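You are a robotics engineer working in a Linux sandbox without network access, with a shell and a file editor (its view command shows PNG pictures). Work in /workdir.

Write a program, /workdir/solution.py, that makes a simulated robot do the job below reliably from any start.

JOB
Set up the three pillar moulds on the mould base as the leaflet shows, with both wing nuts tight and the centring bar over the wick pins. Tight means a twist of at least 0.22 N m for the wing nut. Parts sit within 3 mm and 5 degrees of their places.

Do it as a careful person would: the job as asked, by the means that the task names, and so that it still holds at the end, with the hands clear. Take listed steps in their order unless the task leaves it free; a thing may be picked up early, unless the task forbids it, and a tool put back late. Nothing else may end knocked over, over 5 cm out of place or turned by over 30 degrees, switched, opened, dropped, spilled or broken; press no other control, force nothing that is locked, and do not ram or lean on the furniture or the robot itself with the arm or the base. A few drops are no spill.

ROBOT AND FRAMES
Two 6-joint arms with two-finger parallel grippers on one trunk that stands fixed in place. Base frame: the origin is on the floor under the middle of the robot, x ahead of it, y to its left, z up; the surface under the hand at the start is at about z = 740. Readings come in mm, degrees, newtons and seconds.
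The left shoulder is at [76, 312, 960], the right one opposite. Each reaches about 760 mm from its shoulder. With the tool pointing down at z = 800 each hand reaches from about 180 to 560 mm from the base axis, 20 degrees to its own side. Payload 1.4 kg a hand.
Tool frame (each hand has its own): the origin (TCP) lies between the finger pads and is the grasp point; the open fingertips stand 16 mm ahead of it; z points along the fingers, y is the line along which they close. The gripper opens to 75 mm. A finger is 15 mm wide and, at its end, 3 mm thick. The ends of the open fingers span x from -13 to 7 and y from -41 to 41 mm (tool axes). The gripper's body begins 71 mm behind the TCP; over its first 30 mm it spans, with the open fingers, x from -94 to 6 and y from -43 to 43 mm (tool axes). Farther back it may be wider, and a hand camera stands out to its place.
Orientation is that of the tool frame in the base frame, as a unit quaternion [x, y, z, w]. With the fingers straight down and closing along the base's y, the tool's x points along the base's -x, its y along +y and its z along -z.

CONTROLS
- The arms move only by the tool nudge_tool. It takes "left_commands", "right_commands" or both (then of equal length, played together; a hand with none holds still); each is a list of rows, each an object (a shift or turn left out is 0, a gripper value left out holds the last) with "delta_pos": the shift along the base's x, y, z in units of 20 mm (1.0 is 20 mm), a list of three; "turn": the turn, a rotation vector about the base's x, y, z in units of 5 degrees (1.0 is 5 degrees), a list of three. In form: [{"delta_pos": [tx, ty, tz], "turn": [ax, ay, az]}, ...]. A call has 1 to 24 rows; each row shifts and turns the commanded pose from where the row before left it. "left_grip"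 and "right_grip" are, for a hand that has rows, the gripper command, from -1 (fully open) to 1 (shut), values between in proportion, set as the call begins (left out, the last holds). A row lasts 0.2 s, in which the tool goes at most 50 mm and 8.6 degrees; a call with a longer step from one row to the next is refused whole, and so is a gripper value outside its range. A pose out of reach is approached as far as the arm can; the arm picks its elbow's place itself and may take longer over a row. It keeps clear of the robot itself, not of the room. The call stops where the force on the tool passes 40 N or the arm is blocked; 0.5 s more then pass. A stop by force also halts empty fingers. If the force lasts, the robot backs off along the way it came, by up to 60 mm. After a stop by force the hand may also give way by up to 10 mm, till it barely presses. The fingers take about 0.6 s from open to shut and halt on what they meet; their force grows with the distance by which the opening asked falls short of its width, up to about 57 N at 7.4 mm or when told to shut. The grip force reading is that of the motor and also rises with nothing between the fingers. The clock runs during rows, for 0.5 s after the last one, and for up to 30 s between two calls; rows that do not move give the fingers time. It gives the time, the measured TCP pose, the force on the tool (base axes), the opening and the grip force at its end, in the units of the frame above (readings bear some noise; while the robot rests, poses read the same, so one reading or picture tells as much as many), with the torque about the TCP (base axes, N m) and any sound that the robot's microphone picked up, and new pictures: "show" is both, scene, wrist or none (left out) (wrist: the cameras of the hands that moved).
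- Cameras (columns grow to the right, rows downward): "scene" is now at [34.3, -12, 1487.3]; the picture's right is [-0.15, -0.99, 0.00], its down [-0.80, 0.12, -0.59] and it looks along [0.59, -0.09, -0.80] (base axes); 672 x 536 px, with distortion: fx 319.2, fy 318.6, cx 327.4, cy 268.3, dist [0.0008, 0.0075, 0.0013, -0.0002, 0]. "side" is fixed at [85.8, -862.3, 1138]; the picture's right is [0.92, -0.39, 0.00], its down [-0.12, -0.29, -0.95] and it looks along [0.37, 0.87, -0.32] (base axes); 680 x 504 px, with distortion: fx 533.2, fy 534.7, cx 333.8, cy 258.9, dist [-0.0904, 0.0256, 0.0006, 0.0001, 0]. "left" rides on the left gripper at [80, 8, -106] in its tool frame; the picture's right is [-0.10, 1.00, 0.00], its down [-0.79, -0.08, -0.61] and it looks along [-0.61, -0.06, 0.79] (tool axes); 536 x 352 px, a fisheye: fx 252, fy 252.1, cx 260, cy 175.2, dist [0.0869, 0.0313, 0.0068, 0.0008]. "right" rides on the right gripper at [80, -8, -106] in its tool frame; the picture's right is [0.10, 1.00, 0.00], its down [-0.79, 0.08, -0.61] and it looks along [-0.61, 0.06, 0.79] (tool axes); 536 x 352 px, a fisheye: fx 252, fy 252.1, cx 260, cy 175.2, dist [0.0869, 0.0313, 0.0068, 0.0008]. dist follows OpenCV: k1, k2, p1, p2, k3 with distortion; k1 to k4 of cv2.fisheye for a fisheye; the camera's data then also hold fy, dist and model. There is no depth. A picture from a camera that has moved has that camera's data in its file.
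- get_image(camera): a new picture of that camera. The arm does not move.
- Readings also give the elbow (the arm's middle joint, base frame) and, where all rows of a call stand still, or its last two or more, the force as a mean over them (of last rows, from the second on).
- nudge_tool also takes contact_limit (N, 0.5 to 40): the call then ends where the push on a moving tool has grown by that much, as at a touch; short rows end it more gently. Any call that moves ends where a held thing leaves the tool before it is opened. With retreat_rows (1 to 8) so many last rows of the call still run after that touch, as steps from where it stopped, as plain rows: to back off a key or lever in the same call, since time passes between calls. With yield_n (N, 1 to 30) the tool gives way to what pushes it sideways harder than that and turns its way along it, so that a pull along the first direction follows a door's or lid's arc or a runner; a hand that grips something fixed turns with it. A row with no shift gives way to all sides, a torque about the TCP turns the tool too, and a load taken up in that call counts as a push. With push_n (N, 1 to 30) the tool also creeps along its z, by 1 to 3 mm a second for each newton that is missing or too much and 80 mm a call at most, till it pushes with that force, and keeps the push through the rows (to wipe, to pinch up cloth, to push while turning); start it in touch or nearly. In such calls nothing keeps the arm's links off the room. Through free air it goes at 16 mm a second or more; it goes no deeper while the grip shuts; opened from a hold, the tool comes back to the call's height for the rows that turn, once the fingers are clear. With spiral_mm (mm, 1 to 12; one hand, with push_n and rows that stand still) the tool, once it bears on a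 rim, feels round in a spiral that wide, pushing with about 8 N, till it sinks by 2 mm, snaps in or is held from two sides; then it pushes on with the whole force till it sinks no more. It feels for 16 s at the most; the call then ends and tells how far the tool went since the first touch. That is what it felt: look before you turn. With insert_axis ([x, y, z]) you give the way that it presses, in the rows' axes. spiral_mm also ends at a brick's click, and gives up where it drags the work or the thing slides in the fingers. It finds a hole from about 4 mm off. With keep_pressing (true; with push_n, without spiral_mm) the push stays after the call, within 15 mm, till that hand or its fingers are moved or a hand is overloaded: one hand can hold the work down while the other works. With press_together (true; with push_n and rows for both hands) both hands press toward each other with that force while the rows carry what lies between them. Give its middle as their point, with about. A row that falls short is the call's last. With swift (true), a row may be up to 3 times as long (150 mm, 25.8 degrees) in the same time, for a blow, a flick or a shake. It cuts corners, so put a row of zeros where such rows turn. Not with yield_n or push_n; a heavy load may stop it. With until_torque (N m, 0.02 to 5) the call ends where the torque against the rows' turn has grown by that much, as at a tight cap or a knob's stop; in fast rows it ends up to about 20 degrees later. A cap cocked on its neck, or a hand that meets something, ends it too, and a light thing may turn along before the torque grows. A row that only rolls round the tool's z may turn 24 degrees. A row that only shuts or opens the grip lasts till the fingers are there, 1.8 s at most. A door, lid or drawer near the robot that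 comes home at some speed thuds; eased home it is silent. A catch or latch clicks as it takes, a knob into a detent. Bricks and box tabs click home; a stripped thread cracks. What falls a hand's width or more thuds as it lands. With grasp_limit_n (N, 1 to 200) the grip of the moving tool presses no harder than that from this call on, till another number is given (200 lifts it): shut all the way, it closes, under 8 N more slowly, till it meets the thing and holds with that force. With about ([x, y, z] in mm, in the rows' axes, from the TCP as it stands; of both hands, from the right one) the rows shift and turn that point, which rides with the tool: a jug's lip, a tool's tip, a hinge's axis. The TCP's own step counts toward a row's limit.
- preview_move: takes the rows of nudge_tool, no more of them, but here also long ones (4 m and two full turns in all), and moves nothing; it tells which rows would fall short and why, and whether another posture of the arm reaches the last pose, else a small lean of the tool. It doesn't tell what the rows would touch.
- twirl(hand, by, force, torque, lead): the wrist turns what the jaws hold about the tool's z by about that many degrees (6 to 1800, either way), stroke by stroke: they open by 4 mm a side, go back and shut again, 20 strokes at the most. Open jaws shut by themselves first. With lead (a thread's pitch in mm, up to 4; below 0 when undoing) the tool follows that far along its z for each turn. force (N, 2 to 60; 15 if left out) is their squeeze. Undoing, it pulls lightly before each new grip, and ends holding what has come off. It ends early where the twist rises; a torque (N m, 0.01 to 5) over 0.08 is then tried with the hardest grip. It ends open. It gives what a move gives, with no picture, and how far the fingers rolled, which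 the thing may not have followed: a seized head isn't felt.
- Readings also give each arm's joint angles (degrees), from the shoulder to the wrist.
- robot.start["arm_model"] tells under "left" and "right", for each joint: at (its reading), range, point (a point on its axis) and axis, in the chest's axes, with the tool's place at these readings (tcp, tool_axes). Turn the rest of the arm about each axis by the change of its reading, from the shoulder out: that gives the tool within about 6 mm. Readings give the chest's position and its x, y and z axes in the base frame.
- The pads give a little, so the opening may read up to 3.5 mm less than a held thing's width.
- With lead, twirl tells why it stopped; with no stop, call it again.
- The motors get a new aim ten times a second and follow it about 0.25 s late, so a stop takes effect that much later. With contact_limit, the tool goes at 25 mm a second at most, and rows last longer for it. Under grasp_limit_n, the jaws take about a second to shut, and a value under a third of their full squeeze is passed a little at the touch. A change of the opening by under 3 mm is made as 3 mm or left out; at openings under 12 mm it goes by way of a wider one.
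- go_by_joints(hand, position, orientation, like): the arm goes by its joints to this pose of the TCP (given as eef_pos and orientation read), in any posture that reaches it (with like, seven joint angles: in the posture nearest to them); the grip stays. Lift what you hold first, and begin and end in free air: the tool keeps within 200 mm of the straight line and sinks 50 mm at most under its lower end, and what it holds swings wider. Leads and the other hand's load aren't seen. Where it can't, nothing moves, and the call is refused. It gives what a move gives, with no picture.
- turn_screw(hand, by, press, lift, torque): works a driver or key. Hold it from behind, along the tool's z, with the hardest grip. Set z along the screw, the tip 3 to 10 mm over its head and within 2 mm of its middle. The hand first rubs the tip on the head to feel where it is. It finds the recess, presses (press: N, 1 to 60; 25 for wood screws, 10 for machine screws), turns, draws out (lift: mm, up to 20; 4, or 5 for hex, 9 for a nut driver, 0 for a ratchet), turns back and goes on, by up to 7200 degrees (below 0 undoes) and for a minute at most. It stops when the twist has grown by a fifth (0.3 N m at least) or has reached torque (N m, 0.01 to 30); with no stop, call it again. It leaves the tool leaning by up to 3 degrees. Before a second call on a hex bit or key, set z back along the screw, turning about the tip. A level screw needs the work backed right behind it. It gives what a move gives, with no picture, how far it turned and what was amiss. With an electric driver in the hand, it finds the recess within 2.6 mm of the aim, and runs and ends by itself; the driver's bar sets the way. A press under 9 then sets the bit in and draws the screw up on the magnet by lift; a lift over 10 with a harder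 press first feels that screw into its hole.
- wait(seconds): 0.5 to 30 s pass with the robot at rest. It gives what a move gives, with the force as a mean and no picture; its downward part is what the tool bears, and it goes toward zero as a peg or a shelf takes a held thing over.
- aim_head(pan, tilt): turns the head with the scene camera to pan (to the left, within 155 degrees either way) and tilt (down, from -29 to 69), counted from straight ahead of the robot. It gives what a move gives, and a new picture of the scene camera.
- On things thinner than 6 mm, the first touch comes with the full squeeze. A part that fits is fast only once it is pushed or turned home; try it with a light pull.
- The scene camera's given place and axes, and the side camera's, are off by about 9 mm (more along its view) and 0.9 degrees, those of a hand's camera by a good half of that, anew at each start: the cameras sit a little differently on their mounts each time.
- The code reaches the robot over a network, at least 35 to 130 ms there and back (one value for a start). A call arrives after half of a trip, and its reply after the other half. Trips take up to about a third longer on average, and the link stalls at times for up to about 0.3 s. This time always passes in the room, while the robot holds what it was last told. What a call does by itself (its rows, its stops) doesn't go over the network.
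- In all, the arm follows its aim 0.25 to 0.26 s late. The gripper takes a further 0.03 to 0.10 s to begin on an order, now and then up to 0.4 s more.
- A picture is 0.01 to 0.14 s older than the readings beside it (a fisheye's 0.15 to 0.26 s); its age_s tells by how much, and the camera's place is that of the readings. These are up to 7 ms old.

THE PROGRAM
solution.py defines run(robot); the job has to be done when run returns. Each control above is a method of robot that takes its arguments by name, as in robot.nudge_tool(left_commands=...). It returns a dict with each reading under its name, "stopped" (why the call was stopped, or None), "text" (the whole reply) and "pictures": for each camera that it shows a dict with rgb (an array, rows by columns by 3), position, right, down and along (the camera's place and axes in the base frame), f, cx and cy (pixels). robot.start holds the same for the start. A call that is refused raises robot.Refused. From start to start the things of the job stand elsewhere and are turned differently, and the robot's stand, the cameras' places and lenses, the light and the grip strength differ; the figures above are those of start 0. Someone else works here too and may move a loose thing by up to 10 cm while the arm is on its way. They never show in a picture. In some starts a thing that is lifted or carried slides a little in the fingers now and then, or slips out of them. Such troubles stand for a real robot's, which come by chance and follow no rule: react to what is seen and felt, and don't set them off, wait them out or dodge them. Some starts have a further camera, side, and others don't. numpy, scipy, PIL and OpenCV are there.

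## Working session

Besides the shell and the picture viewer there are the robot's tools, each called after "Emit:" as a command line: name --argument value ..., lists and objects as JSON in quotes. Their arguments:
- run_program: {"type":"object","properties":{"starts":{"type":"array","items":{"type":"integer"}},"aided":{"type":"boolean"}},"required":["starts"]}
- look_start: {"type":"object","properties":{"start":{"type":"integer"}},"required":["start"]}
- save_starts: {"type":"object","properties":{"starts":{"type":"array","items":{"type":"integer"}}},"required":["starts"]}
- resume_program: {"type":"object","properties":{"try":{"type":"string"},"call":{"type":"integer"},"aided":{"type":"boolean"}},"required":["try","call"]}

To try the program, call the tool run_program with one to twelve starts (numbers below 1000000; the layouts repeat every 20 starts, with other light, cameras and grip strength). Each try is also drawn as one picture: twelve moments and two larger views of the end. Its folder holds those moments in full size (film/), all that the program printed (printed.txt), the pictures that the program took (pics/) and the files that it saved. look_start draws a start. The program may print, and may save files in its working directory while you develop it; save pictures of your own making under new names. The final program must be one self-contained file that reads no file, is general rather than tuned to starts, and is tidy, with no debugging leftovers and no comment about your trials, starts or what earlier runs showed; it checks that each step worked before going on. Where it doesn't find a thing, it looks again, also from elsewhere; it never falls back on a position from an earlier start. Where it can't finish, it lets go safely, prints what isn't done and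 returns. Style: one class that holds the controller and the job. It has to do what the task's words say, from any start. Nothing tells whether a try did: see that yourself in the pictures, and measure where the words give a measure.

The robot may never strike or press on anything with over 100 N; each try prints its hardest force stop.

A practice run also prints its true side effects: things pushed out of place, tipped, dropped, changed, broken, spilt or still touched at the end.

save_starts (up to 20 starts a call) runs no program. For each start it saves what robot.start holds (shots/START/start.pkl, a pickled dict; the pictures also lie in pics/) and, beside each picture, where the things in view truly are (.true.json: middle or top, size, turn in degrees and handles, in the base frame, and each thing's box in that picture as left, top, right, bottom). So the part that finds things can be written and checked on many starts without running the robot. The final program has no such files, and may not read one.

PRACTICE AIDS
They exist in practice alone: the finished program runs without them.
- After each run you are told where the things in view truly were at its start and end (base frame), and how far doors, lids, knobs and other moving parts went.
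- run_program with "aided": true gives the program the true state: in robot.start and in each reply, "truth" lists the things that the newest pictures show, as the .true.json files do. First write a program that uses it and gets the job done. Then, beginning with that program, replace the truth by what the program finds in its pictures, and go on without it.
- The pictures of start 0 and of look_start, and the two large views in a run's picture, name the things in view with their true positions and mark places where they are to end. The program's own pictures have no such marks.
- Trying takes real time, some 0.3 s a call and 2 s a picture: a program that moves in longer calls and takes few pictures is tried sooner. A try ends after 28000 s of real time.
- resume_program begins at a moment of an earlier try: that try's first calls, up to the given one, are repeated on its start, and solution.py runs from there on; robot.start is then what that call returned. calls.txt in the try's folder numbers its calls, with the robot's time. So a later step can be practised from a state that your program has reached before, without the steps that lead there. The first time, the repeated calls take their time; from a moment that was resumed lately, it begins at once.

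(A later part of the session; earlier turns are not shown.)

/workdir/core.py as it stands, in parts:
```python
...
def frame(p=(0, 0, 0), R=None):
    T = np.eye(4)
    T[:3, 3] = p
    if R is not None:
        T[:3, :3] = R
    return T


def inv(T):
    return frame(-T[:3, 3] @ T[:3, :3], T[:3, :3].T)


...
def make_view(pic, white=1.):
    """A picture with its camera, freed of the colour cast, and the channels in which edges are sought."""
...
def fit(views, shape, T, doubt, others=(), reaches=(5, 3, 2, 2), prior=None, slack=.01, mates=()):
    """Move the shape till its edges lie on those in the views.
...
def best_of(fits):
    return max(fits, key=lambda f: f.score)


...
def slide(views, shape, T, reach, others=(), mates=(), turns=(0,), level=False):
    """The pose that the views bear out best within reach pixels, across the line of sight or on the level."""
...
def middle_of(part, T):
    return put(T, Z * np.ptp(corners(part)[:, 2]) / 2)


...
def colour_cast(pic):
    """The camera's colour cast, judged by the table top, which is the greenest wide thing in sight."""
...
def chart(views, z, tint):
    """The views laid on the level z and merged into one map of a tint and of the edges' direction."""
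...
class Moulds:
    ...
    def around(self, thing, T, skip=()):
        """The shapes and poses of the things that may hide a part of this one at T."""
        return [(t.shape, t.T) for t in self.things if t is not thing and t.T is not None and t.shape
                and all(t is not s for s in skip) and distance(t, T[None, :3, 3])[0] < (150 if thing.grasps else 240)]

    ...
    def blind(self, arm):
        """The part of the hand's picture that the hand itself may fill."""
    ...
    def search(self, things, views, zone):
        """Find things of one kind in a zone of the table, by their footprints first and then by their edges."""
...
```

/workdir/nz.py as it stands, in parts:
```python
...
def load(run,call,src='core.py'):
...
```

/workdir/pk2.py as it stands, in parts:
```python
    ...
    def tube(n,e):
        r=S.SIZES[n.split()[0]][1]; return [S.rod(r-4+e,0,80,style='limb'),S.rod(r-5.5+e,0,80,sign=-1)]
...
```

View /workdir/v/a.png

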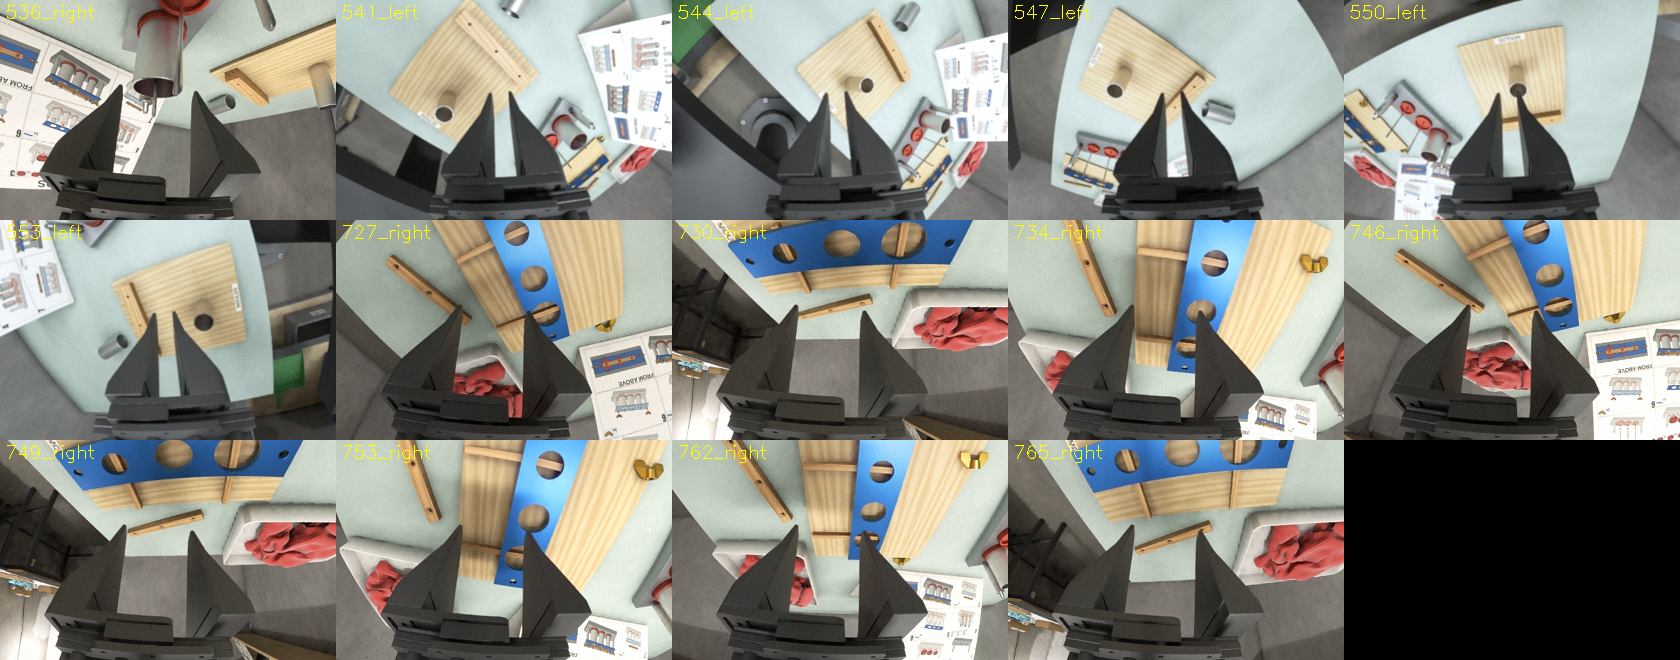

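```bash
cd /workdir; grep "MARK" runs/046_start112/log.txt | head -9; cat > off.py <<'E'
# rebuilds views of a plain run, with the things' places from a logged run of the same layout
from nz import *
import json,cv2,glob,os
from PIL import Image
def pic_of(run,name):
    pic=json.load(open(f'runs/{run}/pics/{name}.json')); pic['rgb']=np.array(Image.open(f'runs/{run}/pics/{name}.png').convert('RGB')); return pic
def names(run,lo,hi): return sorted((n for n in (os.path.basename(f)[:-4] for f in glob.glob(f'runs/{run}/pics/*.png')) if lo<=int(n.split('_')[0])<=hi),key=lambda n:int(n.split('_')[0]))
def rebuilt(S,m,run,name,opening,mark=None):
    side=name.split('_')[1]; arm=getattr(m,side); pic=pic_of(run,name)
    v=S.make_view(pic,S.colour_cast(pic_of(run,'000_'+side))); m.now={**m.now,side+'_opening':opening}
    dark=(v.smooth.max(2)<.55*v.level)&(np.ptp(v.smooth,axis=2)<.12*v.level)
    v.free=1-cv2.dilate(cv2.morphologyEx(m.blind(arm)&dark,cv2.MORPH_OPEN,np.ones((3,3))),np.ones((7,7)))
    mark=mark or m.boards[side=='right']
    T=S.slide([v],mark.shape,mark.T,60,turns=(-6,-3,0,3,6))
    Ts=[T]+[S.slide([v],mark.shape,S.frame((T-v.T)[:3,3]*k)@T,9,turns=(-2,0,2)) for k in(-.06,-.03,.03,.06)]
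    f=S.best_of(S.fit([v],mark.shape,T,[20]*3+[5]*3,reaches=(6,5,3,2,2)) for T in Ts)
    v.T=mark.T@S.inv(f.T)@v.T; v.q=f.score; v.name=name; return v
E
cat > t412.py <<'E'
from off import *
marks=[int(l.split('call ')[1].split()[0]) for l in open('runs/046_start112/log.txt') if l.startswith('== MARK')]
S,m=load('046_start112',marks[7]); print([(p.name,p.T[:3,3]) for p in m.tubes])
run='053_start412'; tube=m.tubes[1]; true=tube.T
vs=[rebuilt(S,m,run,n,15 if 'left' in n else 60) for n in names(run,541,569)]; print([(v.name,round(v.q,2)) for v in vs])
pickle.dump([(v.name,v.T) for v in vs],open('tmp/v412.pkl','wb'))
tube.T=None; c=m.candidate
def cand(t,T,v): f=c(t,T,v); print('  ',T[:3,3],'->',S.middle_of(t,f.T),round(f.T[2,2],1),round(f.score,2),round(f.seen)); return f
m.candidate=cand
zone=np.min([S.norm(S.GROUND-b.T[:2,3],axis=2) for b in m.boards],0)<350
m.search([tube],vs,zone); print(tube.T is not None and S.middle_of(tube,tube.T),S.middle_of(tube,true))
f=S.fit(vs,tube.shape,true,[4,4,4,6,6,6],m.around(tube,true),(4,3,3,2,2),slack=.7); print('true',f.score,f.seen)
ims=[S.chart(vs,S.TABLE+4+h,t)[...,0] for _,h,t,_ in tube.looks]
cv2.imwrite('v/a.png',np.hstack([(i[::-1].clip(0,1)*255).astype(np.uint8) for i in ims]))
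E
time python t412.py
```

```text
== MARK calibrated call 97 t 192.1
== MARK large seal call 176 t 345.4
== MARK medium seal call 221 t 413.0
== MARK small seal call 304 t 549.0
== MARK large wick pin call 356 t 626.9
== MARK medium wick pin call 410 t 712.0
== MARK small wick pin call 460 t 790.1
== MARK large tube call 505 t 863.5
== MARK medium tube call 579 t 989.1Traceback (most recent call last):
  File "/workdir/t412.py", line 1, in <module>
    from off import *
  File "/workdir/off.py", line 4, in <module>
    from PIL import Image
    import tempfile
    import shutil as _shutil
    import bz2
  File "/workdir/bz2.py", line 3, in <module>
    from fv import load_run
  File "/workdir/fv.py", line 2, in <module>
    import sys,glob,re,os; sys.path.insert(0,'src'); from dev import *
                                                     ^^^^^^^^^^^^^^^^^
  File "/workdir/dev.py", line 2, in <module>
    from vis import *
  File "/workdir/src/vis.py", line 13, in <module>
    from scipy.optimize import least_squares
    from ._optimize import *
    from scipy.linalg import cholesky, issymmetric, LinAlgError
    from ._cythonized_array_utils import *
  File "scipy/linalg/_cythonized_array_utils.pyx", line 11, in init scipy.linalg._cythonized_array_utils
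    from scipy._lib._array_api import (Array, array_namespace, is_lazy_array,
                                       is_numpy, is_marray, xp_result_device,
                                       xp_size, xp_result_type)
    from scipy._lib.array_api_compat import (
    ...<11 lines>...
    )
    from numpy import *  # noqa: F403  # pyright: ignore[reportWildcardImportFromLibrary]
    ^^^^^^^^^^^^^^^^^^^
    from ._private.utils import *
    import importlib.metadata
    from importlib.abc import MetaPathFinder
    from .resources import abc as _resources_abc
    from ._common import (
    ...<4 lines>...
    )
    def _temp_path(dir: tempfile.TemporaryDirectory):
                        ^^^^^^^^^^^^^^^^^^^^^^^^^^^

real	0m0.227s
user	0m0.361s
sys	0m0.035s
```

View /workdir/v/a.png

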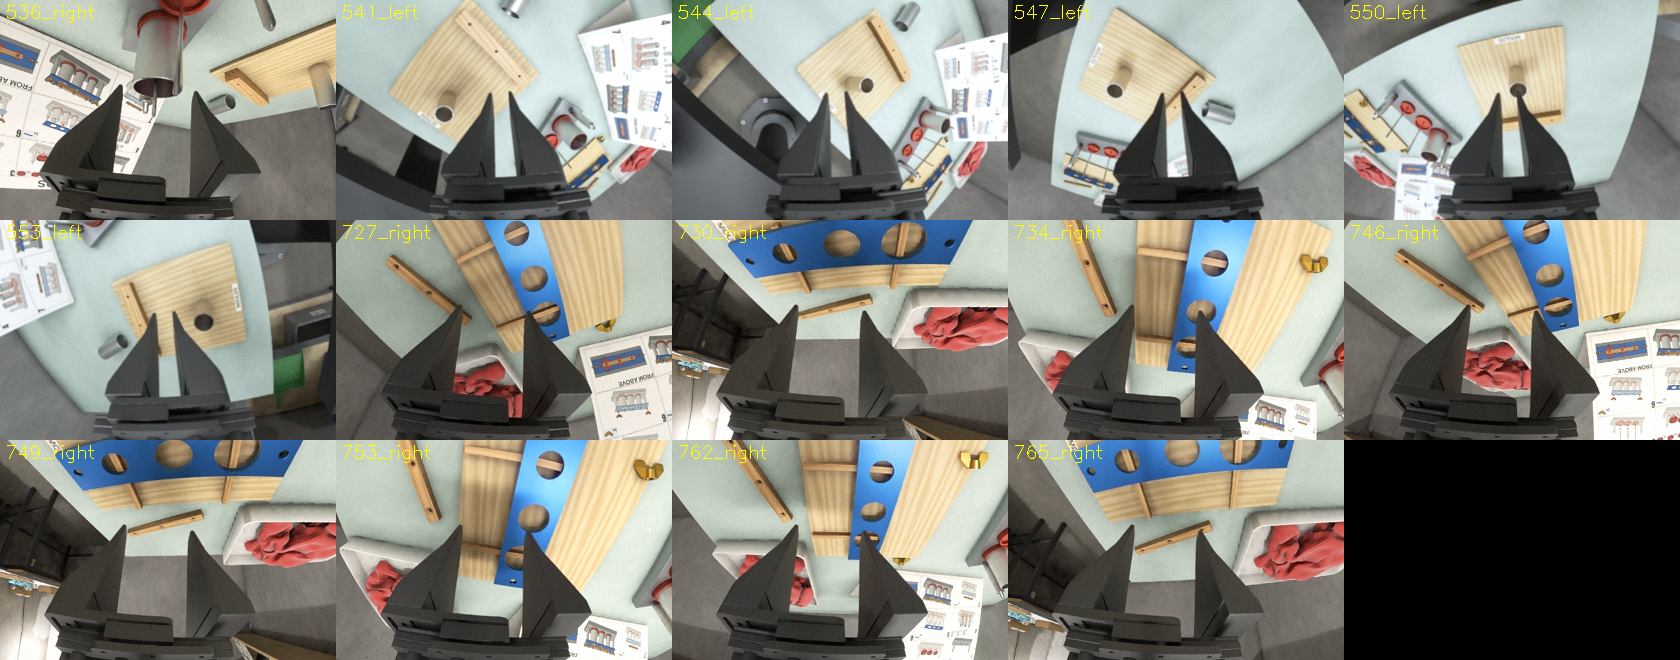

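```bash
cd /workdir && rm -f bz2.py && rm -rf __pycache__ && ls && wc -l src/*.py solution.py && cat t412.py && cat off.py
```

```text
003_start18.pkl
003_start5.pkl
D.pkl
G.pkl
acc.py
aim.py
all.py
an.py
build.py
bz.py
cam.py
cl.py
core.py
d0.txt
d1.py
d1.txt
d10.py
d2.py
d3.py
d4.py
d5.py
d6.py
d7.py
d8.py
d9.py
data.py
dev.py
devsol.py
devtail.py
dry.py
e1.py
e2.py
e3.py
e4.py
e5.py
e6.py
e7.py
ed.py
fake.py
fv.py
layouts.txt
lib0.py
lint.py
lm.py
lm2.py
lt.py
m1.py
mem.py
mk.py
mont.py
nutfit.pkl
nz.py
nz2.py
o1.txt
o2.txt
off.py
old_vis.py
oor.py
osc.py
pics
pins.py
pk.py
pk2.py
prof.py
ps.py
pt.py
pv.py
pw.py
q1.py
q2.py
replay.py
rest.py
rest2.py
rf.py
runs
s1.py
s10.py
s11.py
s12.py
s2.py
s3.py
s4.py
s5.py
s6.py
s7.py
s8.py
s9.py
shots
sl.py
sol_047.py
sol_050.py
sol_053.py
solution.py
src
src_old1
src_old10
src_old11
src_old12
src_old13
src_old2
src_old3
src_old4
src_old5
src_old6
src_old7
src_old8
src_old9
st.py
start0
sw.py
t1.py
t10.py
t11.py
t12.py
t13.py
t14.py
t15.py
t16.py
t17.py
t18.py
t19.py
t2.py
t20.py
t21.py
t22.py
t23.py
t24.py
t25.py
t26.py
t27.py
t28.py
t29.py
t3.py
t30.py
t31.py
t313.py
t4.py
t412.py
t5.py
t6.py
t7.py
t8.py
t9.py
t_list.py
t_list2.py
t_plan.py
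td1.py
td2.py
tmp
tp.py
tq.py
tq2.py
ts.py
ts2.py
ts3.py
tt.py
tz.py
tz2.py
tz3.py
tz4.py
v
w2.py
w3.py
w4.py
why.py
wrapit.py
x1.py
x2.py
x3.py
x4.py
x5.py
x6.py
   442 src/ctl.py
   216 src/find.py
   586 src/job.py
   158 src/kin.py
    52 src/seek.py
   183 src/shapes.py
   370 src/vis.py
  2005 solution.py
  4012 total
from off import *
marks=[int(l.split('call ')[1].split()[0]) for l in open('runs/046_start112/log.txt') if l.startswith('== MARK')]
S,m=load('046_start112',marks[7]); print([(p.name,p.T[:3,3]) for p in m.tubes])
run='053_start412'; tube=m.tubes[1]; true=tube.T
vs=[rebuilt(S,m,run,n,15 if 'left' in n else 60) for n in names(run,541,569)]; print([(v.name,round(v.q,2)) for v in vs])
pickle.dump([(v.name,v.T) for v in vs],open('tmp/v412.pkl','wb'))
tube.T=None; c=m.candidate
def cand(t,T,v): f=c(t,T,v); print('  ',T[:3,3],'->',S.middle_of(t,f.T),round(f.T[2,2],1),round(f.score,2),round(f.seen)); return f
m.candidate=cand
zone=np.min([S.norm(S.GROUND-b.T[:2,3],axis=2) for b in m.boards],0)<350
m.search([tube],vs,zone); print(tube.T is not None and S.middle_of(tube,tube.T),S.middle_of(tube,true))
f=S.fit(vs,tube.shape,true,[4,4,4,6,6,6],m.around(tube,true),(4,3,3,2,2),slack=.7); print('true',f.score,f.seen)
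ims=[S.chart(vs,S.TABLE+4+h,t)[...,0] for _,h,t,_ in tube.looks]
cv2.imwrite('v/a.png',np.hstack([(i[::-1].clip(0,1)*255).astype(np.uint8) for i in ims]))
# rebuilds views of a plain run, with the things' places from a logged run of the same layout
from nz import *
import json,cv2,glob,os
from PIL import Image
def pic_of(run,name):
    pic=json.load(open(f'runs/{run}/pics/{name}.json')); pic['rgb']=np.array(Image.open(f'runs/{run}/pics/{name}.png').convert('RGB')); return pic
def names(run,lo,hi): return sorted((n for n in (os.path.basename(f)[:-4] for f in glob.glob(f'runs/{run}/pics/*.png')) if lo<=int(n.split('_')[0])<=hi),key=lambda n:int(n.split('_')[0]))
def rebuilt(S,m,run,name,opening,mark=None):
    side=name.split('_')[1]; arm=getattr(m,side); pic=pic_of(run,name)
    v=S.make_view(pic,S.colour_cast(pic_of(run,'000_'+side))); m.now={**m.now,side+'_opening':opening}
    dark=(v.smooth.max(2)<.55*v.level)&(np.ptp(v.smooth,axis=2)<.12*v.level)
    v.free=1-cv2.dilate(cv2.morphologyEx(m.blind(arm)&dark,cv2.MORPH_OPEN,np.ones((3,3))),np.ones((7,7)))
    mark=mark or m.boards[side=='right']
    T=S.slide([v],mark.shape,mark.T,60,turns=(-6,-3,0,3,6))
    Ts=[T]+[S.slide([v],mark.shape,S.frame((T-v.T)[:3,3]*k)@T,9,turns=(-2,0,2)) for k in(-.06,-.03,.03,.06)]
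    f=S.best_of(S.fit([v],mark.shape,T,[20]*3+[5]*3,reaches=(6,5,3,2,2)) for T in Ts)
    v.T=mark.T@S.inv(f.T)@v.T; v.q=f.score; v.name=name; return v
```

Emit:
look_start --start 412

```text
time: 0.0
left_eef_pos: [222.9, 490.0, 1011.4]
left_orientation: [-0.001, 1.0, 0.004, 0.006]
left_force: [0.9, 0.2, 0.6]
left_ft_torque: [0.01, 0.0, 0.02]
left_opening: 74.9
left_gripper_force: 0.1
left_joint angles: [-42.6, 1.5, 0.0, 95.8, 81.9, 89.8, -42.6]
left_elbow: [80.0, 317.9, 1224.0]
right_eef_pos: [244.2, -482.4, 1010.8]
right_orientation: [0.002, 1.0, -0.007, 0.0]
right_force: [0.2, -0.1, -0.2]
right_ft_torque: [-0.05, -0.01, -0.01]
right_opening: 74.9
right_gripper_force: 0.0
right_joint angles: [-38.3, 4.2, 0.0, 93.2, 82.1, 90.7, -38.0]
right_elbow: [91.1, -324.0, 1223.0]
chest position: [-0.2, 0.1, 960.0]
chest axes: [[1.0, 0.0004, 0.0], [-0.0004, 1.0, 0.0], [0.0, 0.0, 1.0]]
head pan, tilt: [-16.0, 62.1]
pictures: runs/054_start412/pics/000_scene.png, runs/054_start412/pics/000_right.png, runs/054_start412/pics/000_left.png, runs/054_start412/pics/000_side.png
```

```bash
cd /workdir && cat src/job.py
```

```text
from ctl import *
#--
    def check_hold(self, arm, v):
        """See how the held part sits in the fingers."""
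        held = arm.held
        lever = np.eye(6)
        lever[:3, 3:] = np.radians(np.cross(np.eye(3), held.first[:3, 3] - held.grasp.pad)).T
        doubt = lever @ np.diag(held.part.give) ** 2 @ lever.T
        tool = v.T @ inv(arm.mount)
        held.part.T = tool @ held.T
        others = [(shape, inv(tool) @ T) for shape, T in self.around(held.part, held.part.T)]
        own = Bag(**{**vars(v), 'T': arm.mount})
        found = best_of(fit([own], held.part.shape, frame(x * X) @ held.T, doubt, others, (6, 4, 3, 2, 2), held.first)
                        for x in (0, -3, 3))
        if found.score > .4:
            held.T = found.T
        held.part.T = tool @ held.T

    # Planning

    def awkwardness(self, arm, part, poses, aims, opening, rise, touch):
        """The cost of working on a part with the tool at each pose; infinite out of reach or against something.

        Poses like those that have been tried on it before cost more."""
        cost = np.full(len(poses), np.inf)
        at = np.flatnonzero((poses[:, 2, 2] < -.05) & (abs(poses[:, 2, 1]) < .6))
        ways = np.array([poses[at], poses[at] @ frame(-BACK * Z), frame(rise * Z) @ poses[at]])
        q = joints(arm, ways)
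        spare = room(arm, q).min(0)
        fine = spare > 1
        if fine.any():
            opening, there = min(75, opening), ways[0, fine]
            free = np.minimum(*(self.clearance(arm, way, opening, part, touch) for way in ways[:2, fine]))
            sight = np.linspace((there @ arm.mount)[:, :3, 3], aims[at[fine]], 30, axis=1)[:, :-3]
            way_in = np.minimum(*(self.headroom(arm, there @ frame(-back * Z), opening, part) for back in (BACK, 22)))
            worn = sum(10 * np.exp(-((gap(there, T) / 20) ** 2).sum(1)) for who, T in part.tried if who is arm)
            total = (worn + 12 / spare[fine] + 6 / (abs(free) + .5) + (q[0, fine, 5] / 150) ** 2
                     + np.interp(q[:, fine, 2].min(0), [28, 36, 48], [12, 5, 0]) + np.interp(way_in, [0, 15], [7, 0])
                     + np.interp(self.least_gap(sight, 0, part), [0, 12], [4, 0]))
            cost[at[fine]] = np.where(free > 0, total, np.inf)
        return cost

    def choices(self, part, places, rise, gape=None, grasps=None):
        """For each arm, place and grasp, how awkward the best tool pose is, and how the part is turned for it."""
        places = np.array(places)[:, None] @ part.same
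        aims = places[..., :3, 3].reshape(-1, 3) + 12 * Z

        def costs(arm, g):
            poses, opening = (places @ g.T).reshape(-1, 4, 4), g.width + (gape or g.gape)
            cost = self.awkwardness(arm, part, poses, aims, opening, rise, g.touch)
            return cost.reshape(places.shape[:2]) + g.cost / 2
        cost = np.array([[costs(arm, g) for g in grasps or part.grasps] for arm in self.arms]).swapaxes(1, 2)
        return cost.min(3), places[np.arange(len(places))[:, None], cost.argmin(3)]

    def drafts(self, part, n):
        """Tool poses drawn at random, with their pads and closing lines: pinches from any side, and grasps askew."""
        draw = self.chance
        for ends, across, width in part.pinches:
            S = part.T @ part.same[draw.integers(len(part.same), size=n)]
            skew, along, depth = draw.normal(0, .12, (n, 3)), draw.uniform(-1, 1, n), draw.uniform(5, 14.5, n)
            line = S[:, :3, :3] @ across
            y = unit(line + skew)
            z = unit(cross(y, cross(draw.normal(0, .8, (n, 3)) * [1, 1, 0] - Z, y)))
            R, pads = np.stack([cross(y, z), y, z], 2), np.outer(depth, Z) - 2 * X
            points = np.insert(np.mean(ends, 0) + np.outer(along, np.ptp(ends, axis=0) / 2), 3, 1, axis=1)
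            poses = frames((S @ points[..., None])[:, :3, 0] - (R @ pads[..., None])[..., 0], R)
            yield poses, pads, line, width, part.flat, 30 * norm(skew, axis=1) + 4 * abs(along) + depth / 2
        for g in part.grasps:
            skew = draw.normal(0, [11, 5, 8], (n // 5, 3))
            S = part.T @ part.same[draw.integers(len(part.same), size=len(skew))] @ g.T
            poses = S @ frames(g.pad, Rotation.from_rotvec(skew, degrees=True).as_matrix()) @ frame(-g.pad)
            yield poses, g.pad + 0 * skew, S[:, :3, 1], g.width, g.touch, norm(skew, axis=1) / 3 + g.cost / 2

    def improvise(self, part):
        """Rough grasps for shifting a part that the proper ones do not reach."""
        found = []
        for poses, pads, line, width, touch, own in self.drafts(part, 2500):
            for arm in self.arms:
                cost = own + np.maximum(*(self.awkwardness(arm, part, poses, poses[:, :3, 3], width + gape, 30, touch)
                                          for gape in (0, 13)))
                for i in np.argsort(cost)[:min(8, np.isfinite(cost).sum())]:
                    twist = frame(pads[i], turn(np.degrees(np.cross(line[i] @ poses[i, :3, :3], Y)))) @ frame(-pads[i])
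                    found.append((cost[i], Bag(T=inv(part.T) @ poses[i], pad=pads[i], width=width, gape=13, touch=touch,
                                               rough=True, twist=twist, cost=2 * own[i])))
        return [g for _, g in sorted(found, key=lambda pair: pair[0])[:10]]

    def rested(self, part, R, yaws, count):
        """Poses of the part, turned by R and then about the vertical, on free, level spots toward the base."""
        ends = np.array([board.T[:3, 3] for board in self.boards])
        x, y = spread(ends[:, 0].mean() + np.arange(-100, 131, 23), np.arange(ends[1, 1] - 85, ends[0, 1] + 86, 23))
        P = np.c_[x, y, self.level_under(np.c_[x, y, x])]
        P = P[(P[:, 2] <= BOARD) & (self.least_gap((P + 45 * Z)[:, None], 0, part) > 35)]
        P = P[np.argsort(norm(P - part.T[:3, 3], axis=1) + norm(P - self.base.T[:3, 3], axis=1))]
        turns = ROUND[::24 // yaws] @ resting(part, R)
        half = np.ptp(put(turns[0], corners(part)), axis=0) / 2 + 8
        patch = np.column_stack(spread(*(np.linspace(-h, h, 2 + int(h / 8)) for h in half[:2]), [15]))
        patches = patch @ ROUND[::24 // yaws, :3, :3].swapaxes(1, 2)
        chosen, poses = [], np.zeros((0, 4, 4))
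        for p in P:
            if len(chosen) < count and all(norm(p - c) > 55 for c in chosen):
                level = (self.level_under((patches + p).reshape(-1, 3)) == p[2]).reshape(yaws, -1).all(1)
                fine = level & (self.least_gap(patches + p, 0, part) > 14)
                chosen, poses = chosen + [p] * int(fine.any()), np.r_[poses, frame(p) @ turns[fine]]
        return poses

    def sweeps(self, arm, nut, T, elbow=50):
        """How far each grasp can turn a nut at T in one stroke with the elbow that bent; starts ten degrees apart."""
        way = screwed(T[:3, 3], np.arange(0, 360, 10))[:, None] @ T @ np.array([g.T for g in nut.grasps])
        q, back = joints(arm, np.array([way, way @ frame(-25 * Z)]))
        fine = (room(arm, q) > 2) & (q[..., 2] > elbow) & (room(arm, back) > 0) & (back[..., 2] > elbow - 4)
        fine &= [not g.touch for g in nut.grasps]
        for k in np.flatnonzero(fine.any(0)):
            fine[fine[:, k], k] = self.clearance(arm, way[fine[:, k], k], nut.grasps[k].width + 11, nut) > .5
        fine &= np.roll(fine, -1, 0) & (abs(np.roll(q[..., 5], -1, 0) - q[..., 5]) < 60)
        return np.array([np.cumprod(np.roll(fine, -k, 0), 0).sum(0) for k in range(36)]) * 10

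    def goals(self, part):
        """The options for bringing a part home; a nut must leave the wrist room to turn it."""
        home = self.base.T @ part.home
        if part.kind != 'nut':
            return self.choices(part, [home], part.rise, 7)
        sweeps = np.array([self.sweeps(arm, part, home) for arm in self.arms])
        places = home @ frames(np.zeros(3), spin(Z, -np.arange(0, 360, 10)))
        aims = places[:, :3, 3] + 12 * Z
        cost = np.array([[self.awkwardness(arm, part, places @ g.T, aims, 50, part.rise + 4, False)
                          + 20 * (g.width < 30) for g in part.grasps] for arm in self.arms]).swapaxes(1, 2)
        cost = np.where(sweeps > 70, cost + 4 - np.minimum(sweeps, 200) / 40, np.inf)
        return cost, np.broadcast_to(places[:, None], sweeps.shape + (4, 4))

    def plan(self, part):
        """The next move of a part: straight to its goal if that is easy, else to a spot from which it is."""
        def move(grasps, start, end, final):
            cost = start[0] + end[0]
            i, j, k = np.unravel_index(cost.argmin(), cost.shape)
            return Bag(cost=cost.min(), arm=self.arms[i], grasp=grasps[k], final=final,
                       start=start[1][i, 0, k], end=end[1][i, j, k])
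        start = self.choices(part, [part.T], 30)
        lying = part.T[2, 2] < .8 if part.kind == 'nut' else abs(part.T[2, 2]) < .8
        final = not (lying and part.kind == 'nut')
        if final:
            goal = self.goals(part)
        else:
            goals = np.concatenate([self.rested(part, turn(X * lean), 12, 8) for lean in (24, 31, 37)])
            cost, poses = self.choices(part, goals, 30)
            goal = cost + np.interp(goals[:, 2, 2], [.8, .91], [6, 0])[:, None], poses
        moves = [move(part.grasps, start, goal, final)]
        stops = np.zeros((0, 4, 4))
        if moves[0].cost > (9 if final else 22):
            if final and part.kind != 'pin':
                stops = self.rested(part, np.eye(3), 24 if len(part.same) < 24 else 1, 16)
            if lying:
                stops = np.r_[stops, self.rested(part, turn(X * part.leans[-1]), 12, 8)]
        if len(stops):
            cost, poses = self.choices(part, stops, 30)
            onward = (cost + goal[0].min(1, keepdims=True)).min((0, 2))[:, None] + 1
            moves.append(move(part.grasps, start, (cost + onward, poses), False))
            rough = self.improvise(part) if min(m.cost for m in moves) > (20 if part.kind == 'seal' else 35) else []
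            if rough:
                start = self.choices(part, [part.T], 30, grasps=rough)
                for places, later in (stops, onward - 15), (self.rested(part, part.T[:3, :3], 12, 6), 40):
                    if len(places):
                        cost, poses = self.choices(part, places, 30, grasps=rough)
                        cost[:, norm((places - part.T)[:, :2, 3], axis=1) < 30] += 30
                        moves.append(move(rough, start, (cost + later, poses), False))
        best = min(moves, key=lambda m: m.cost)
        if best.cost == np.inf:
            raise Setback('no grasp is in reach')
        return best

    # Handling

    def take(self, arm, part, g, force):
        """Move in on a part from behind the grasp and shut the fingers on it."""
        before = arm.opening

        def give_up(why):
            self.grip(arm, before)
            self.back_off(arm)
            raise Setback(why)
        for back in (22, 8, 0):
            goal = part.T @ g.T @ frame(-back * Z)
            self.line(arm, goal)
            if (inv(self.pose(arm)) @ goal)[2, 3] > 4.5 and self.now[arm.side + '_force'] @ goal[:3, 2] < -8:
                give_up('something is in the way')
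        self.settle(arm, part.T @ g.T, .8, 2, g.pad)
        if g.touch:
            self.line(arm, frame(-2 * Z) @ part.T @ g.T, touch=True)
        width = self.grip(arm, 0, force)
        least, most = g.width * (.3 if g.rough else 1) - 5, g.width + (8 if g.rough else 3 if force < 200 else .5)
        if not max(least, 1) < width < most:
            give_up('the fingers did not close on it')
        miss = gap(inv(self.pose(arm)) @ part.T @ g.T, frame())
        first = moved(frame(), miss * [1, 0, 1, 0, 1, 0]) @ g.twist @ inv(g.T)
        arm.held = Bag(part=part, T=first, first=first, grasp=g, width=width, origin=part.T)

    def pick(self, move, part):
        """Lift a part after a last look, which tells more across the line of sight than along it."""
        arm, g = self.make_way(move.arm), move.grasp
        part.T = move.start
        part.tried.append((arm, part.T @ g.T))
        self.grip(arm, min(75, g.width + g.gape))
        self.travel(arm, part.T @ g.T @ frame(-BACK * Z))
        v = self.look(arm, part.T[:3, 3])
        found = self.refit(part, [v], 14, [4, 4, .7, .5, .5, 2])
        if found.score < .35 or self.slid(part, [v], found) is not found:
            raise Setback('it is not where it was')
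        depth = unit((part.T - v.T)[:3, 3] * [1, 1, 0])
        part.T = frame(-.7 * depth * np.clip((found.T - part.T)[:3, 3] @ depth, -3, 3)) @ found.T
        self.take(arm, part, g, part.force)
        self.line(arm, frame(30 * Z) @ self.pose(arm), 6)

    def release(self, arm, back=BACK):
        """Let go of the held part and draw the hand back."""
        held, arm.held = arm.held, None
        held.part.T = self.pose(arm) @ held.T
        opening = max(held.width, held.grasp.width - 1) + (7 if held.part.kind == 'plate' else 11)
        self.grip(arm, np.clip(opening, 14, 75))
        self.back_off(arm, back)

    def lower(self, arm, T, end=-1.):
        """Lower the held part toward a pose till it is there or bears on something."""
        stalls = 0
        while self.height(arm, T) > end and stalls < 2:
            before = self.height(arm, T)
            self.line(arm, frame(Z * min(before - 3.5, before * .4)) @ T @ inv(arm.held.T), 3, touch=True)
            stalls = stalls + 1 if before - self.height(arm, T) < 1 else 0

    def press(self, arm, T, force, shake):
        """Push the held part down toward a pose with a growing force."""
        held, drift = arm.held, np.zeros(6)
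        miss = gap(self.pose(arm) @ held.T, T)
        for push in [*np.arange(4, force, 3), force, force]:
            before, goal = miss[2], frame(Z * miss[2]) @ T @ inv(held.T)
            drift += .5 * (joints(arm, goal) - joints(arm, self.pose(arm))) * (push > 4)
            stopped = self.bear(arm, goal, held.T[:3, 3], -push * Z, shake, drift)
            miss = gap(self.pose(arm) @ held.T, T)
            home = miss[2] < 1.5 and before - miss[2] < 1.2 and push > .7 * force
            if home or stopped or miss[2] < -6 or norm(miss[:2]) > 6:
                break
        self.relax(arm)

    def set_down(self, arm, T):
        """Put the held part down; one that leans is only skimmed onto its edge, from which it tips upright."""
        self.travel(arm, frame(25 * Z) @ T @ inv(arm.held.T))
        self.check_hold(arm, self.look(arm, T[:3, 3]))
        if .7 < T[2, 2] < .93:
            self.hover(arm, frame(14 * T[:3, 2] * [1, 1, 0]) @ T, 6)
            self.line(arm, T @ inv(arm.held.T), 3, touch=True)
        else:
            self.lower(arm, T, -4)
            self.relax(arm)
        self.release(arm)

    def plain_spot(self, arm, T):
        """A pose near T in which the camera sees the held part's foot against the bare table."""
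        shifts = [s * r + Z * h for h in (10, 50) for r in (50, 80, 110) for s in ring(1, 0, n=12)]
< truncated lines 257-270 >
...T @ inv(arm.held.T), .6, 4, arm.held.T[:3, 3])

    def height(self, arm, T):
        """How far the held part is over a pose."""
        return (self.pose(arm) @ arm.held.T - T)[2, 3]

    def anchor(self, arm, thing, views, reach, doubt):
        """Let a thing whose place is known show where the hand is; gives the fit."""
        found = self.refit(thing, views, reach, doubt)
        if found.score > .45:
            shift = frame(thing.T[:3, 3] - found.T[:3, 3])
            arm.foot = shift @ arm.foot
            for v in views:
                v.T = shift @ v.T
        return found

    def take_aim(self, arm, T, again=False):
        """See where the held part and its place are from the hand; a pin that is drawn back may lift its seal."""
        part = arm.held.part
        v = self.look(arm, T[:3, 3])
        if part.kind == 'tube' or (part.kind == 'pin' and not again):
            seal = min(self.seals, key=lambda s: norm(s.T[:3, 3] - T[:3, 3]))
            found = self.anchor(arm, seal, [v], 4, [1.5, 1.5, .2, .2, .2, .2])
            if v.placed and found.seen > 50 and found.score < .15:
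                seal.seated = False
                raise LookupError(f'the {seal.name} has left its place')
        if part.kind != 'pin':
            self.check_hold(arm, v)

    def thread(self, arm, T):
        """Turn the held nut onto its stud, and try it with a light pull."""
        held = arm.held
        self.lower(arm, T, -4)
        down = frame(self.height(arm, T) * Z) @ T @ inv(held.T)
        self.bear(arm, down, held.T[:3, 3], -3 * Z)
        way = screwed(T[:3, 3], np.arange(5, 61, 5)) @ down
        self.follow(arm, way, touch=True)
        before = self.height(arm, T)
        self.bear(arm, way[-1], held.T[:3, 3], 5 * Z)
        caught = self.height(arm, T) < min(before + 3.5, 3.5)
        self.relax(arm)
        return caught

    def push_home(self, arm, T):
        """Lower the held part into its place and press it home; one that goes in askew is righted and pressed again.

        A tube that is in already is not shaken, as it could prise its seal up."""
        part = arm.held.part
        self.lower(arm, T)
        for _ in range(3):
            self.press(arm, T, part.push, part.shake * (part.kind != 'tube' or self.height(arm, T) > 2))
            self.look(arm, T[:3, 3])
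            miss = gap(self.pose(arm) @ arm.held.T, T)
            if miss[2] > part.mouth / 3 + 2.5 or norm(miss[:2]) < 4:
                return miss[2] <= part.mouth / 3 + 2.5
            self.hover(arm, T, miss[2] + 1)
        return False

    def seat(self, arm, T):
        """Bring the held part home, feeling about for its place if it does not go in at once."""
        held, part = arm.held, arm.held.part
        above = frame((part.rise + 8) * Z) @ T
        if part.kind == 'pin':
            self.travel(arm, self.plain_spot(arm, above @ inv(held.T)), 15)
            self.check_hold(arm, self.snap(arm))
        self.travel(arm, above @ inv(held.T), 15)
        self.hover(arm, T, part.rise + 4)
        self.take_aim(arm, T)
        across = unit((T @ inv(held.T))[:3, 1] * [1, 1, 0])
        pattern = ASIDE[1:6] * 1.4 if part.kind == 'nut' else ASIDE
        for again, aside in enumerate(pattern @ [np.cross(across, Z), across]):
            self.hover(arm, T, part.mouth + 4)
            self.take_aim(arm, T, again)
            self.hover(arm, frame(aside) @ T, part.mouth + 2.5)
            if (self.thread if part.kind == 'nut' else self.push_home)(arm, frame(aside) @ T):
                break
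        else:
            self.hover(arm, T, part.rise + 8)
            raise Setback('it does not go into its place')
        self.release(arm, 25 if part.kind == 'nut' else BACK)
        part.T = frame(T[:3, 3], part.T[:3, :3]) if part.kind == 'nut' else T
        found = self.refit(part, [self.look(arm, T[:3, 3])], 6, [2, 2, 1, 2, 2, 2])
        miss, least = abs(gap(found.T, part.T)), .3 if part.kind in ('pin', 'nut') else .5
        part.seated = found.score > least and miss[:3].max() < 5 and miss[3:5].max() < 6
        if not part.seated:
            part.T = found.T
            raise Setback('it does not sit in its place')

    def install(self, part):
        """Take a part one move nearer to its place."""
        self.locate(part)
        self.inspect(part)
        home = self.base.T @ part.home
        miss = (part.T - home)[:3, 3]
        there = norm(miss[:2]) < (7 if part.kind == 'nut' else 2.2) and -10 < miss[2] < 2.2 and part.T[2, 2] > .996
        if there and part is not self.bar:
            part.seated = True
            part.T = frame(home[:3, 3] + miss[2] * Z, heading(part.T)) if part.kind == 'nut' else home
            return
        move = self.plan(part)
        self.pick(move, part)
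        part.tried += [(move.arm, move.end @ move.grasp.T)] * move.final
        (self.set_down if not move.final else self.seat_bar if part is self.bar else self.seat)(move.arm, move.end)

    def wind(self, arm, sweep):
        """Turn the held nut by so many degrees, or till it is tight; gives whether it is."""
        def turned(degrees):
            return screwed((self.pose(arm) @ arm.held.T)[:3, 3], degrees) @ self.pose(arm)
        twists = [0]
        if 'torque' in (self.follow(arm, turned(np.arange(5, sweep + 1, 5)), until_torque=.25) or ''):
            while len(twists) < 6 and max(twists) - .08 < twists[-1] <= TIGHT and joints(arm, turned(4))[2] > 42:
                self.follow(arm, turned([2, 4]), touch=True)
                twists.append(self.now[arm.side + '_ft_torque'][2])
            self.relax(arm)
        return twists[-1] > TIGHT

    def stroke(self, nut):
        """Turn a nut on as far as a wrist goes; gives whether it is tight."""
        for elbow in (50, 42, 34):
            sweeps = np.array([self.sweeps(arm, nut, nut.T, elbow)[::18] for arm in self.arms])
            if sweeps.any():
                break
        else:
            raise Setback('no grasp is in reach')
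        worth = np.minimum(sweeps, 200) / [1 + g.cost / 15 for g in nut.grasps]
        worth /= np.reshape([1 + norm((self.pose(arm) - nut.T)[:3, 3]) / 900 for arm in self.arms], (2, 1, 1))
        i, j, k = np.unravel_index(worth.argmax(), worth.shape)
        arm, g, nut.T = self.make_way(self.arms[i]), nut.grasps[k], nut.T @ nut.same[j]
        if not 9 < arm.opening - g.width < 13:
            self.line(arm, frame(12 * Z) @ self.pose(arm))
            self.grip(arm, g.width + 11)
        self.travel(arm, nut.T @ g.T @ frame(-25 * Z), 8)
        found = self.anchor(arm, nut, [self.look(arm, nut.T[:3, 3])], 6, [2, 2, .5, .3, .3, 8])
        if found.score > .45:
            nut.T = frame(nut.T[:3, 3], heading(found.T))
        self.take(arm, nut, g, 200)
        start, before = self.pose(arm), nut.T
        try:
            return self.wind(arm, min(sweeps[i, j, k], 220))
        finally:
            arm.held = None
            nut.T = screwed(before[:3, 3], (10 - angle(Z, start[:3, 1], self.pose(arm)[:3, 1])) % 360 - 10) @ before
            self.grip(arm, g.width + 10)
            self.back_off(arm, 25)

    def review(self, nut):
        """See whether a nut is still on its stud, and how it is turned there."""
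        views, fits = self.two_views(nut.T[:3, 3] + 10 * Z, nut), []
        stud = (self.base.T @ nut.home)[:2, 3]
        for nut.T in frame([*stud, nut.T[2, 3]]) @ ROUND[:12]:
            fits.append(self.refit(nut, views, 6, [2, 2, 2, .3, .3, 8], .5))
        found = best_of(fits)
        nut.T = frame([*stud, found.T[2, 3]], heading(found.T))
        nut.seated = found.score > .4 or not all(v.placed for v in views)

    def tighten(self, nut):
        """Screw a nut down; after a setback it has to be seen on its stud again."""
        if not nut.seated:
            return self.install(nut)
        try:
            nut.tight = any(self.stroke(nut) for _ in range(40))
        except Setback:
            self.review(nut)
            raise

    def tips(self, views):
        """Where the views show the tips of the pins, which lean in their holes."""
        found = []
        for pin in self.pins:
            top = frame(put(pin.T, 126 * Z))
            others = self.around(pin, top)
            reach = 10 * views[-1].f[0] / norm((top - views[-1].T)[:3, 3])
            T = slide(views, PIN_TIP, top, reach, others, level=True)
            found.append(fit(views, PIN_TIP, T, [3, 3, 2, 2, 2, 1], others, (3, 2, 2), slack=.3).T[:3, 3])
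        return np.array(found)

    def lookout(self, arm, T, side):
        """A pose with the held bar beside its place, in which the camera sees the pins' tips past the fingers."""
        shifts = np.column_stack(spread(range(-45, 46, 15), [55 * side, 70 * side], [0]))
        poses = carried(arm, np.array([self.raised(arm, T @ frame(s) @ inv(arm.held.T), 42, 6) for s in shifts]))
        tips = np.array([put(inv(pose @ arm.mount) @ T, HOLES + 23 * Z) for pose in poses])
        margins = cv2.distanceTransform(np.pad(1 - self.blind(arm)[1:-1, 1:-1], 1), cv2.DIST_L2, 3)
        worth = np.minimum(sample(margins, lens(arm.view, tips)).min(1), 15) - norm(shifts, axis=1) / 10
        return poses[np.argmax(worth + np.minimum(self.clearance(arm, poses), 12) * 3)]

    def slip_on(self, arm, T):
        """Slip the held bar over the pins at a slant, one by one, each following it to the next one's tip."""
        held, views = arm.held, []
        for side in (-1, 1):
            self.travel(arm, self.lookout(arm, T, side), 10)
            views.append(self.snap(arm) if views else self.look(arm, T[:3, 3]))
            self.check_hold(arm, views[-1])
        self.anchor(arm, self.plate, views, 6, [3, 3, 3, .3, .3, .3])
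        tips = put(inv(T), self.tips(views))
        tips = tips[np.argsort(-tips[:, 0])]
        tips[:, 2] = tips[:, 2].mean()
        stages = [(pin, depth, 5) for pin in range(3) for depth in (-2.2, -2, 3)] + [(2, 8, 2.5), (2, 13, 0)]
        for pin, depth, slant in [(0, -12, 5), *stages]:
            goal = T @ frame(tips[pin] - depth * Z, turn(slant * Y)) @ frame(-HOLES[pin])
            for again in False, True:
                self.line(arm, goal @ inv(held.T), 3, touch=True)
                if depth < 0 or (put(self.pose(arm) @ held.T, HOLES) - put(goal, HOLES))[:, 2].max() < 2.8:
                    break
                if again or self.now[arm.side + '_force'][2] > 2:
                    return False
        self.lay_bar(arm, T)
        self.check_hold(arm, self.snap(arm))
        return abs(put(inv(T) @ self.bar.T, HOLES)[:, 2]).max() < 6

    def lay_bar(self, arm, T):
        self.hover(arm, T, 3)
        self.lower(arm, T)
        self.relax(arm)

    def see_bar(self, T):
        """See how the bar lies on the plate; gives how far its holes are from their places."""
        bar, arm = self.bar, self.nearest(T[:3, 3])
        views = self.two_views(T[:3, 3], bar)
        for v in views:
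            self.anchor(arm, self.plate, [v], 4, [2, 2, 2, .3, .3, .3])
        bar.T = T
        found, flat = (self.refit(bar, views, 12, [4, 4, loose, loose, loose, 3], .3) for loose in (3, .2))
        if flat.score < max(.4, found.score - .1):
            bar.T = found.T
            raise Setback('it does not lie flat')
        bar.T = flat.T
        return norm(put(inv(T) @ bar.T, HOLES) - HOLES, axis=1).max()

    def seat_bar(self, arm, T):
        """Put the held bar over the pins and shift it to the middle, aiming past that if it keeps falling short."""
        bar, g, aim = self.bar, arm.held.grasp, T
        for _ in range(5):
            if self.slip_on(arm, T):
                break
            self.relax(arm)
            self.line(arm, frame(32 * Z) @ self.pose(arm), 4)
        else:
            raise Setback('it does not go over the pins')
        self.release(arm)
        for shifts in range(7):
            bar.seated = self.see_bar(T) < 1.6 + .2 * shifts
            if bar.seated:
                return
            if shifts:
                aim = moved(aim, np.clip(gap(T, bar.T), -2.5, 2.5) * [.6, .6, 0, 0, 0, .6])
            self.grip(self.make_way(arm), g.width + g.gape)
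            self.travel(arm, bar.T @ g.T @ frame(-BACK * Z))
            self.anchor(arm, bar, [self.look(arm, T[:3, 3])], 6, [2, 2, 2, .3, .3, 1])
            self.take(arm, bar, g, bar.force)
            self.lay_bar(arm, aim)
            self.release(arm)
        raise Setback('it does not sit in its place')

    # The job

    def refuge(self, arm):
        """Where to put the held part down: where it came from, or on a free spot if that was on the base."""
        held, part, g = arm.held, arm.held.part, arm.held.grasp
        if part.kind == 'pin' or self.level_under(held.origin[None, :3, 3])[0] < BOARD + 10:
            return held.origin
        spots, arm.held = np.r_[[held.origin], self.rested(part, held.origin[:3, :3], 12, 8)], None
        cost = self.awkwardness(arm, part, spots @ inv(held.T), spots[:, :3, 3], g.width + g.gape, 30, g.touch)
        arm.held, cost[0] = held, 1e3
        return spots[cost.argmin()]

    def empty_hands(self):
        for arm in self.arms:
            if arm.held:
                self.set_down(arm, self.refuge(arm))

    def persist(self, part, step, done):
        """Repeat a step till it has worked, putting back what is in hand after each setback."""
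        for _ in range(16):
            if done():
                return
            try:
                self.empty_hands()
                step(part)
            except (Setback, ValueError, self.robot.Refused) as trouble:
                print(f'{part.name}: {trouble}')
        if not done():
            raise LookupError(f'the {part.name} could not be set up')

    def get_ready(self):
        self.fold(self.left)
        for arm in self.arms:
            self.park(arm)
        self.find_bench()
        self.calibrate()

    def assemble(self):
        """Put the parts in place in the leaflet's order; the nuts are tightened before the bar goes on."""
        for part in self.parts:
            self.persist(part, self.install, lambda: part.seated)
            if part is self.nuts[-1]:
                for nut in self.nuts:
                    self.persist(nut, self.tighten, lambda: nut.tight)

    def withdraw(self):
        self.empty_hands()
        for arm in self.arms:
            self.park(arm)

    def run(self):
        for steps in (self.get_ready, self.assemble), (self.withdraw,):
            try:
                for step in steps:
                    step()
            except (Setback, LookupError, ValueError, self.robot.Refused) as trouble:
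                print('Cannot go on:', trouble)
        undone = [f'{p.name} not in place' for p in self.parts if not p.seated]
        undone += ['wing nut not tight' for nut in self.nuts if not nut.tight]
        print('Not done: ' + ', '.join(undone) if undone else 'The moulds are set up.')


def run(robot):
    Moulds(robot).run()
```

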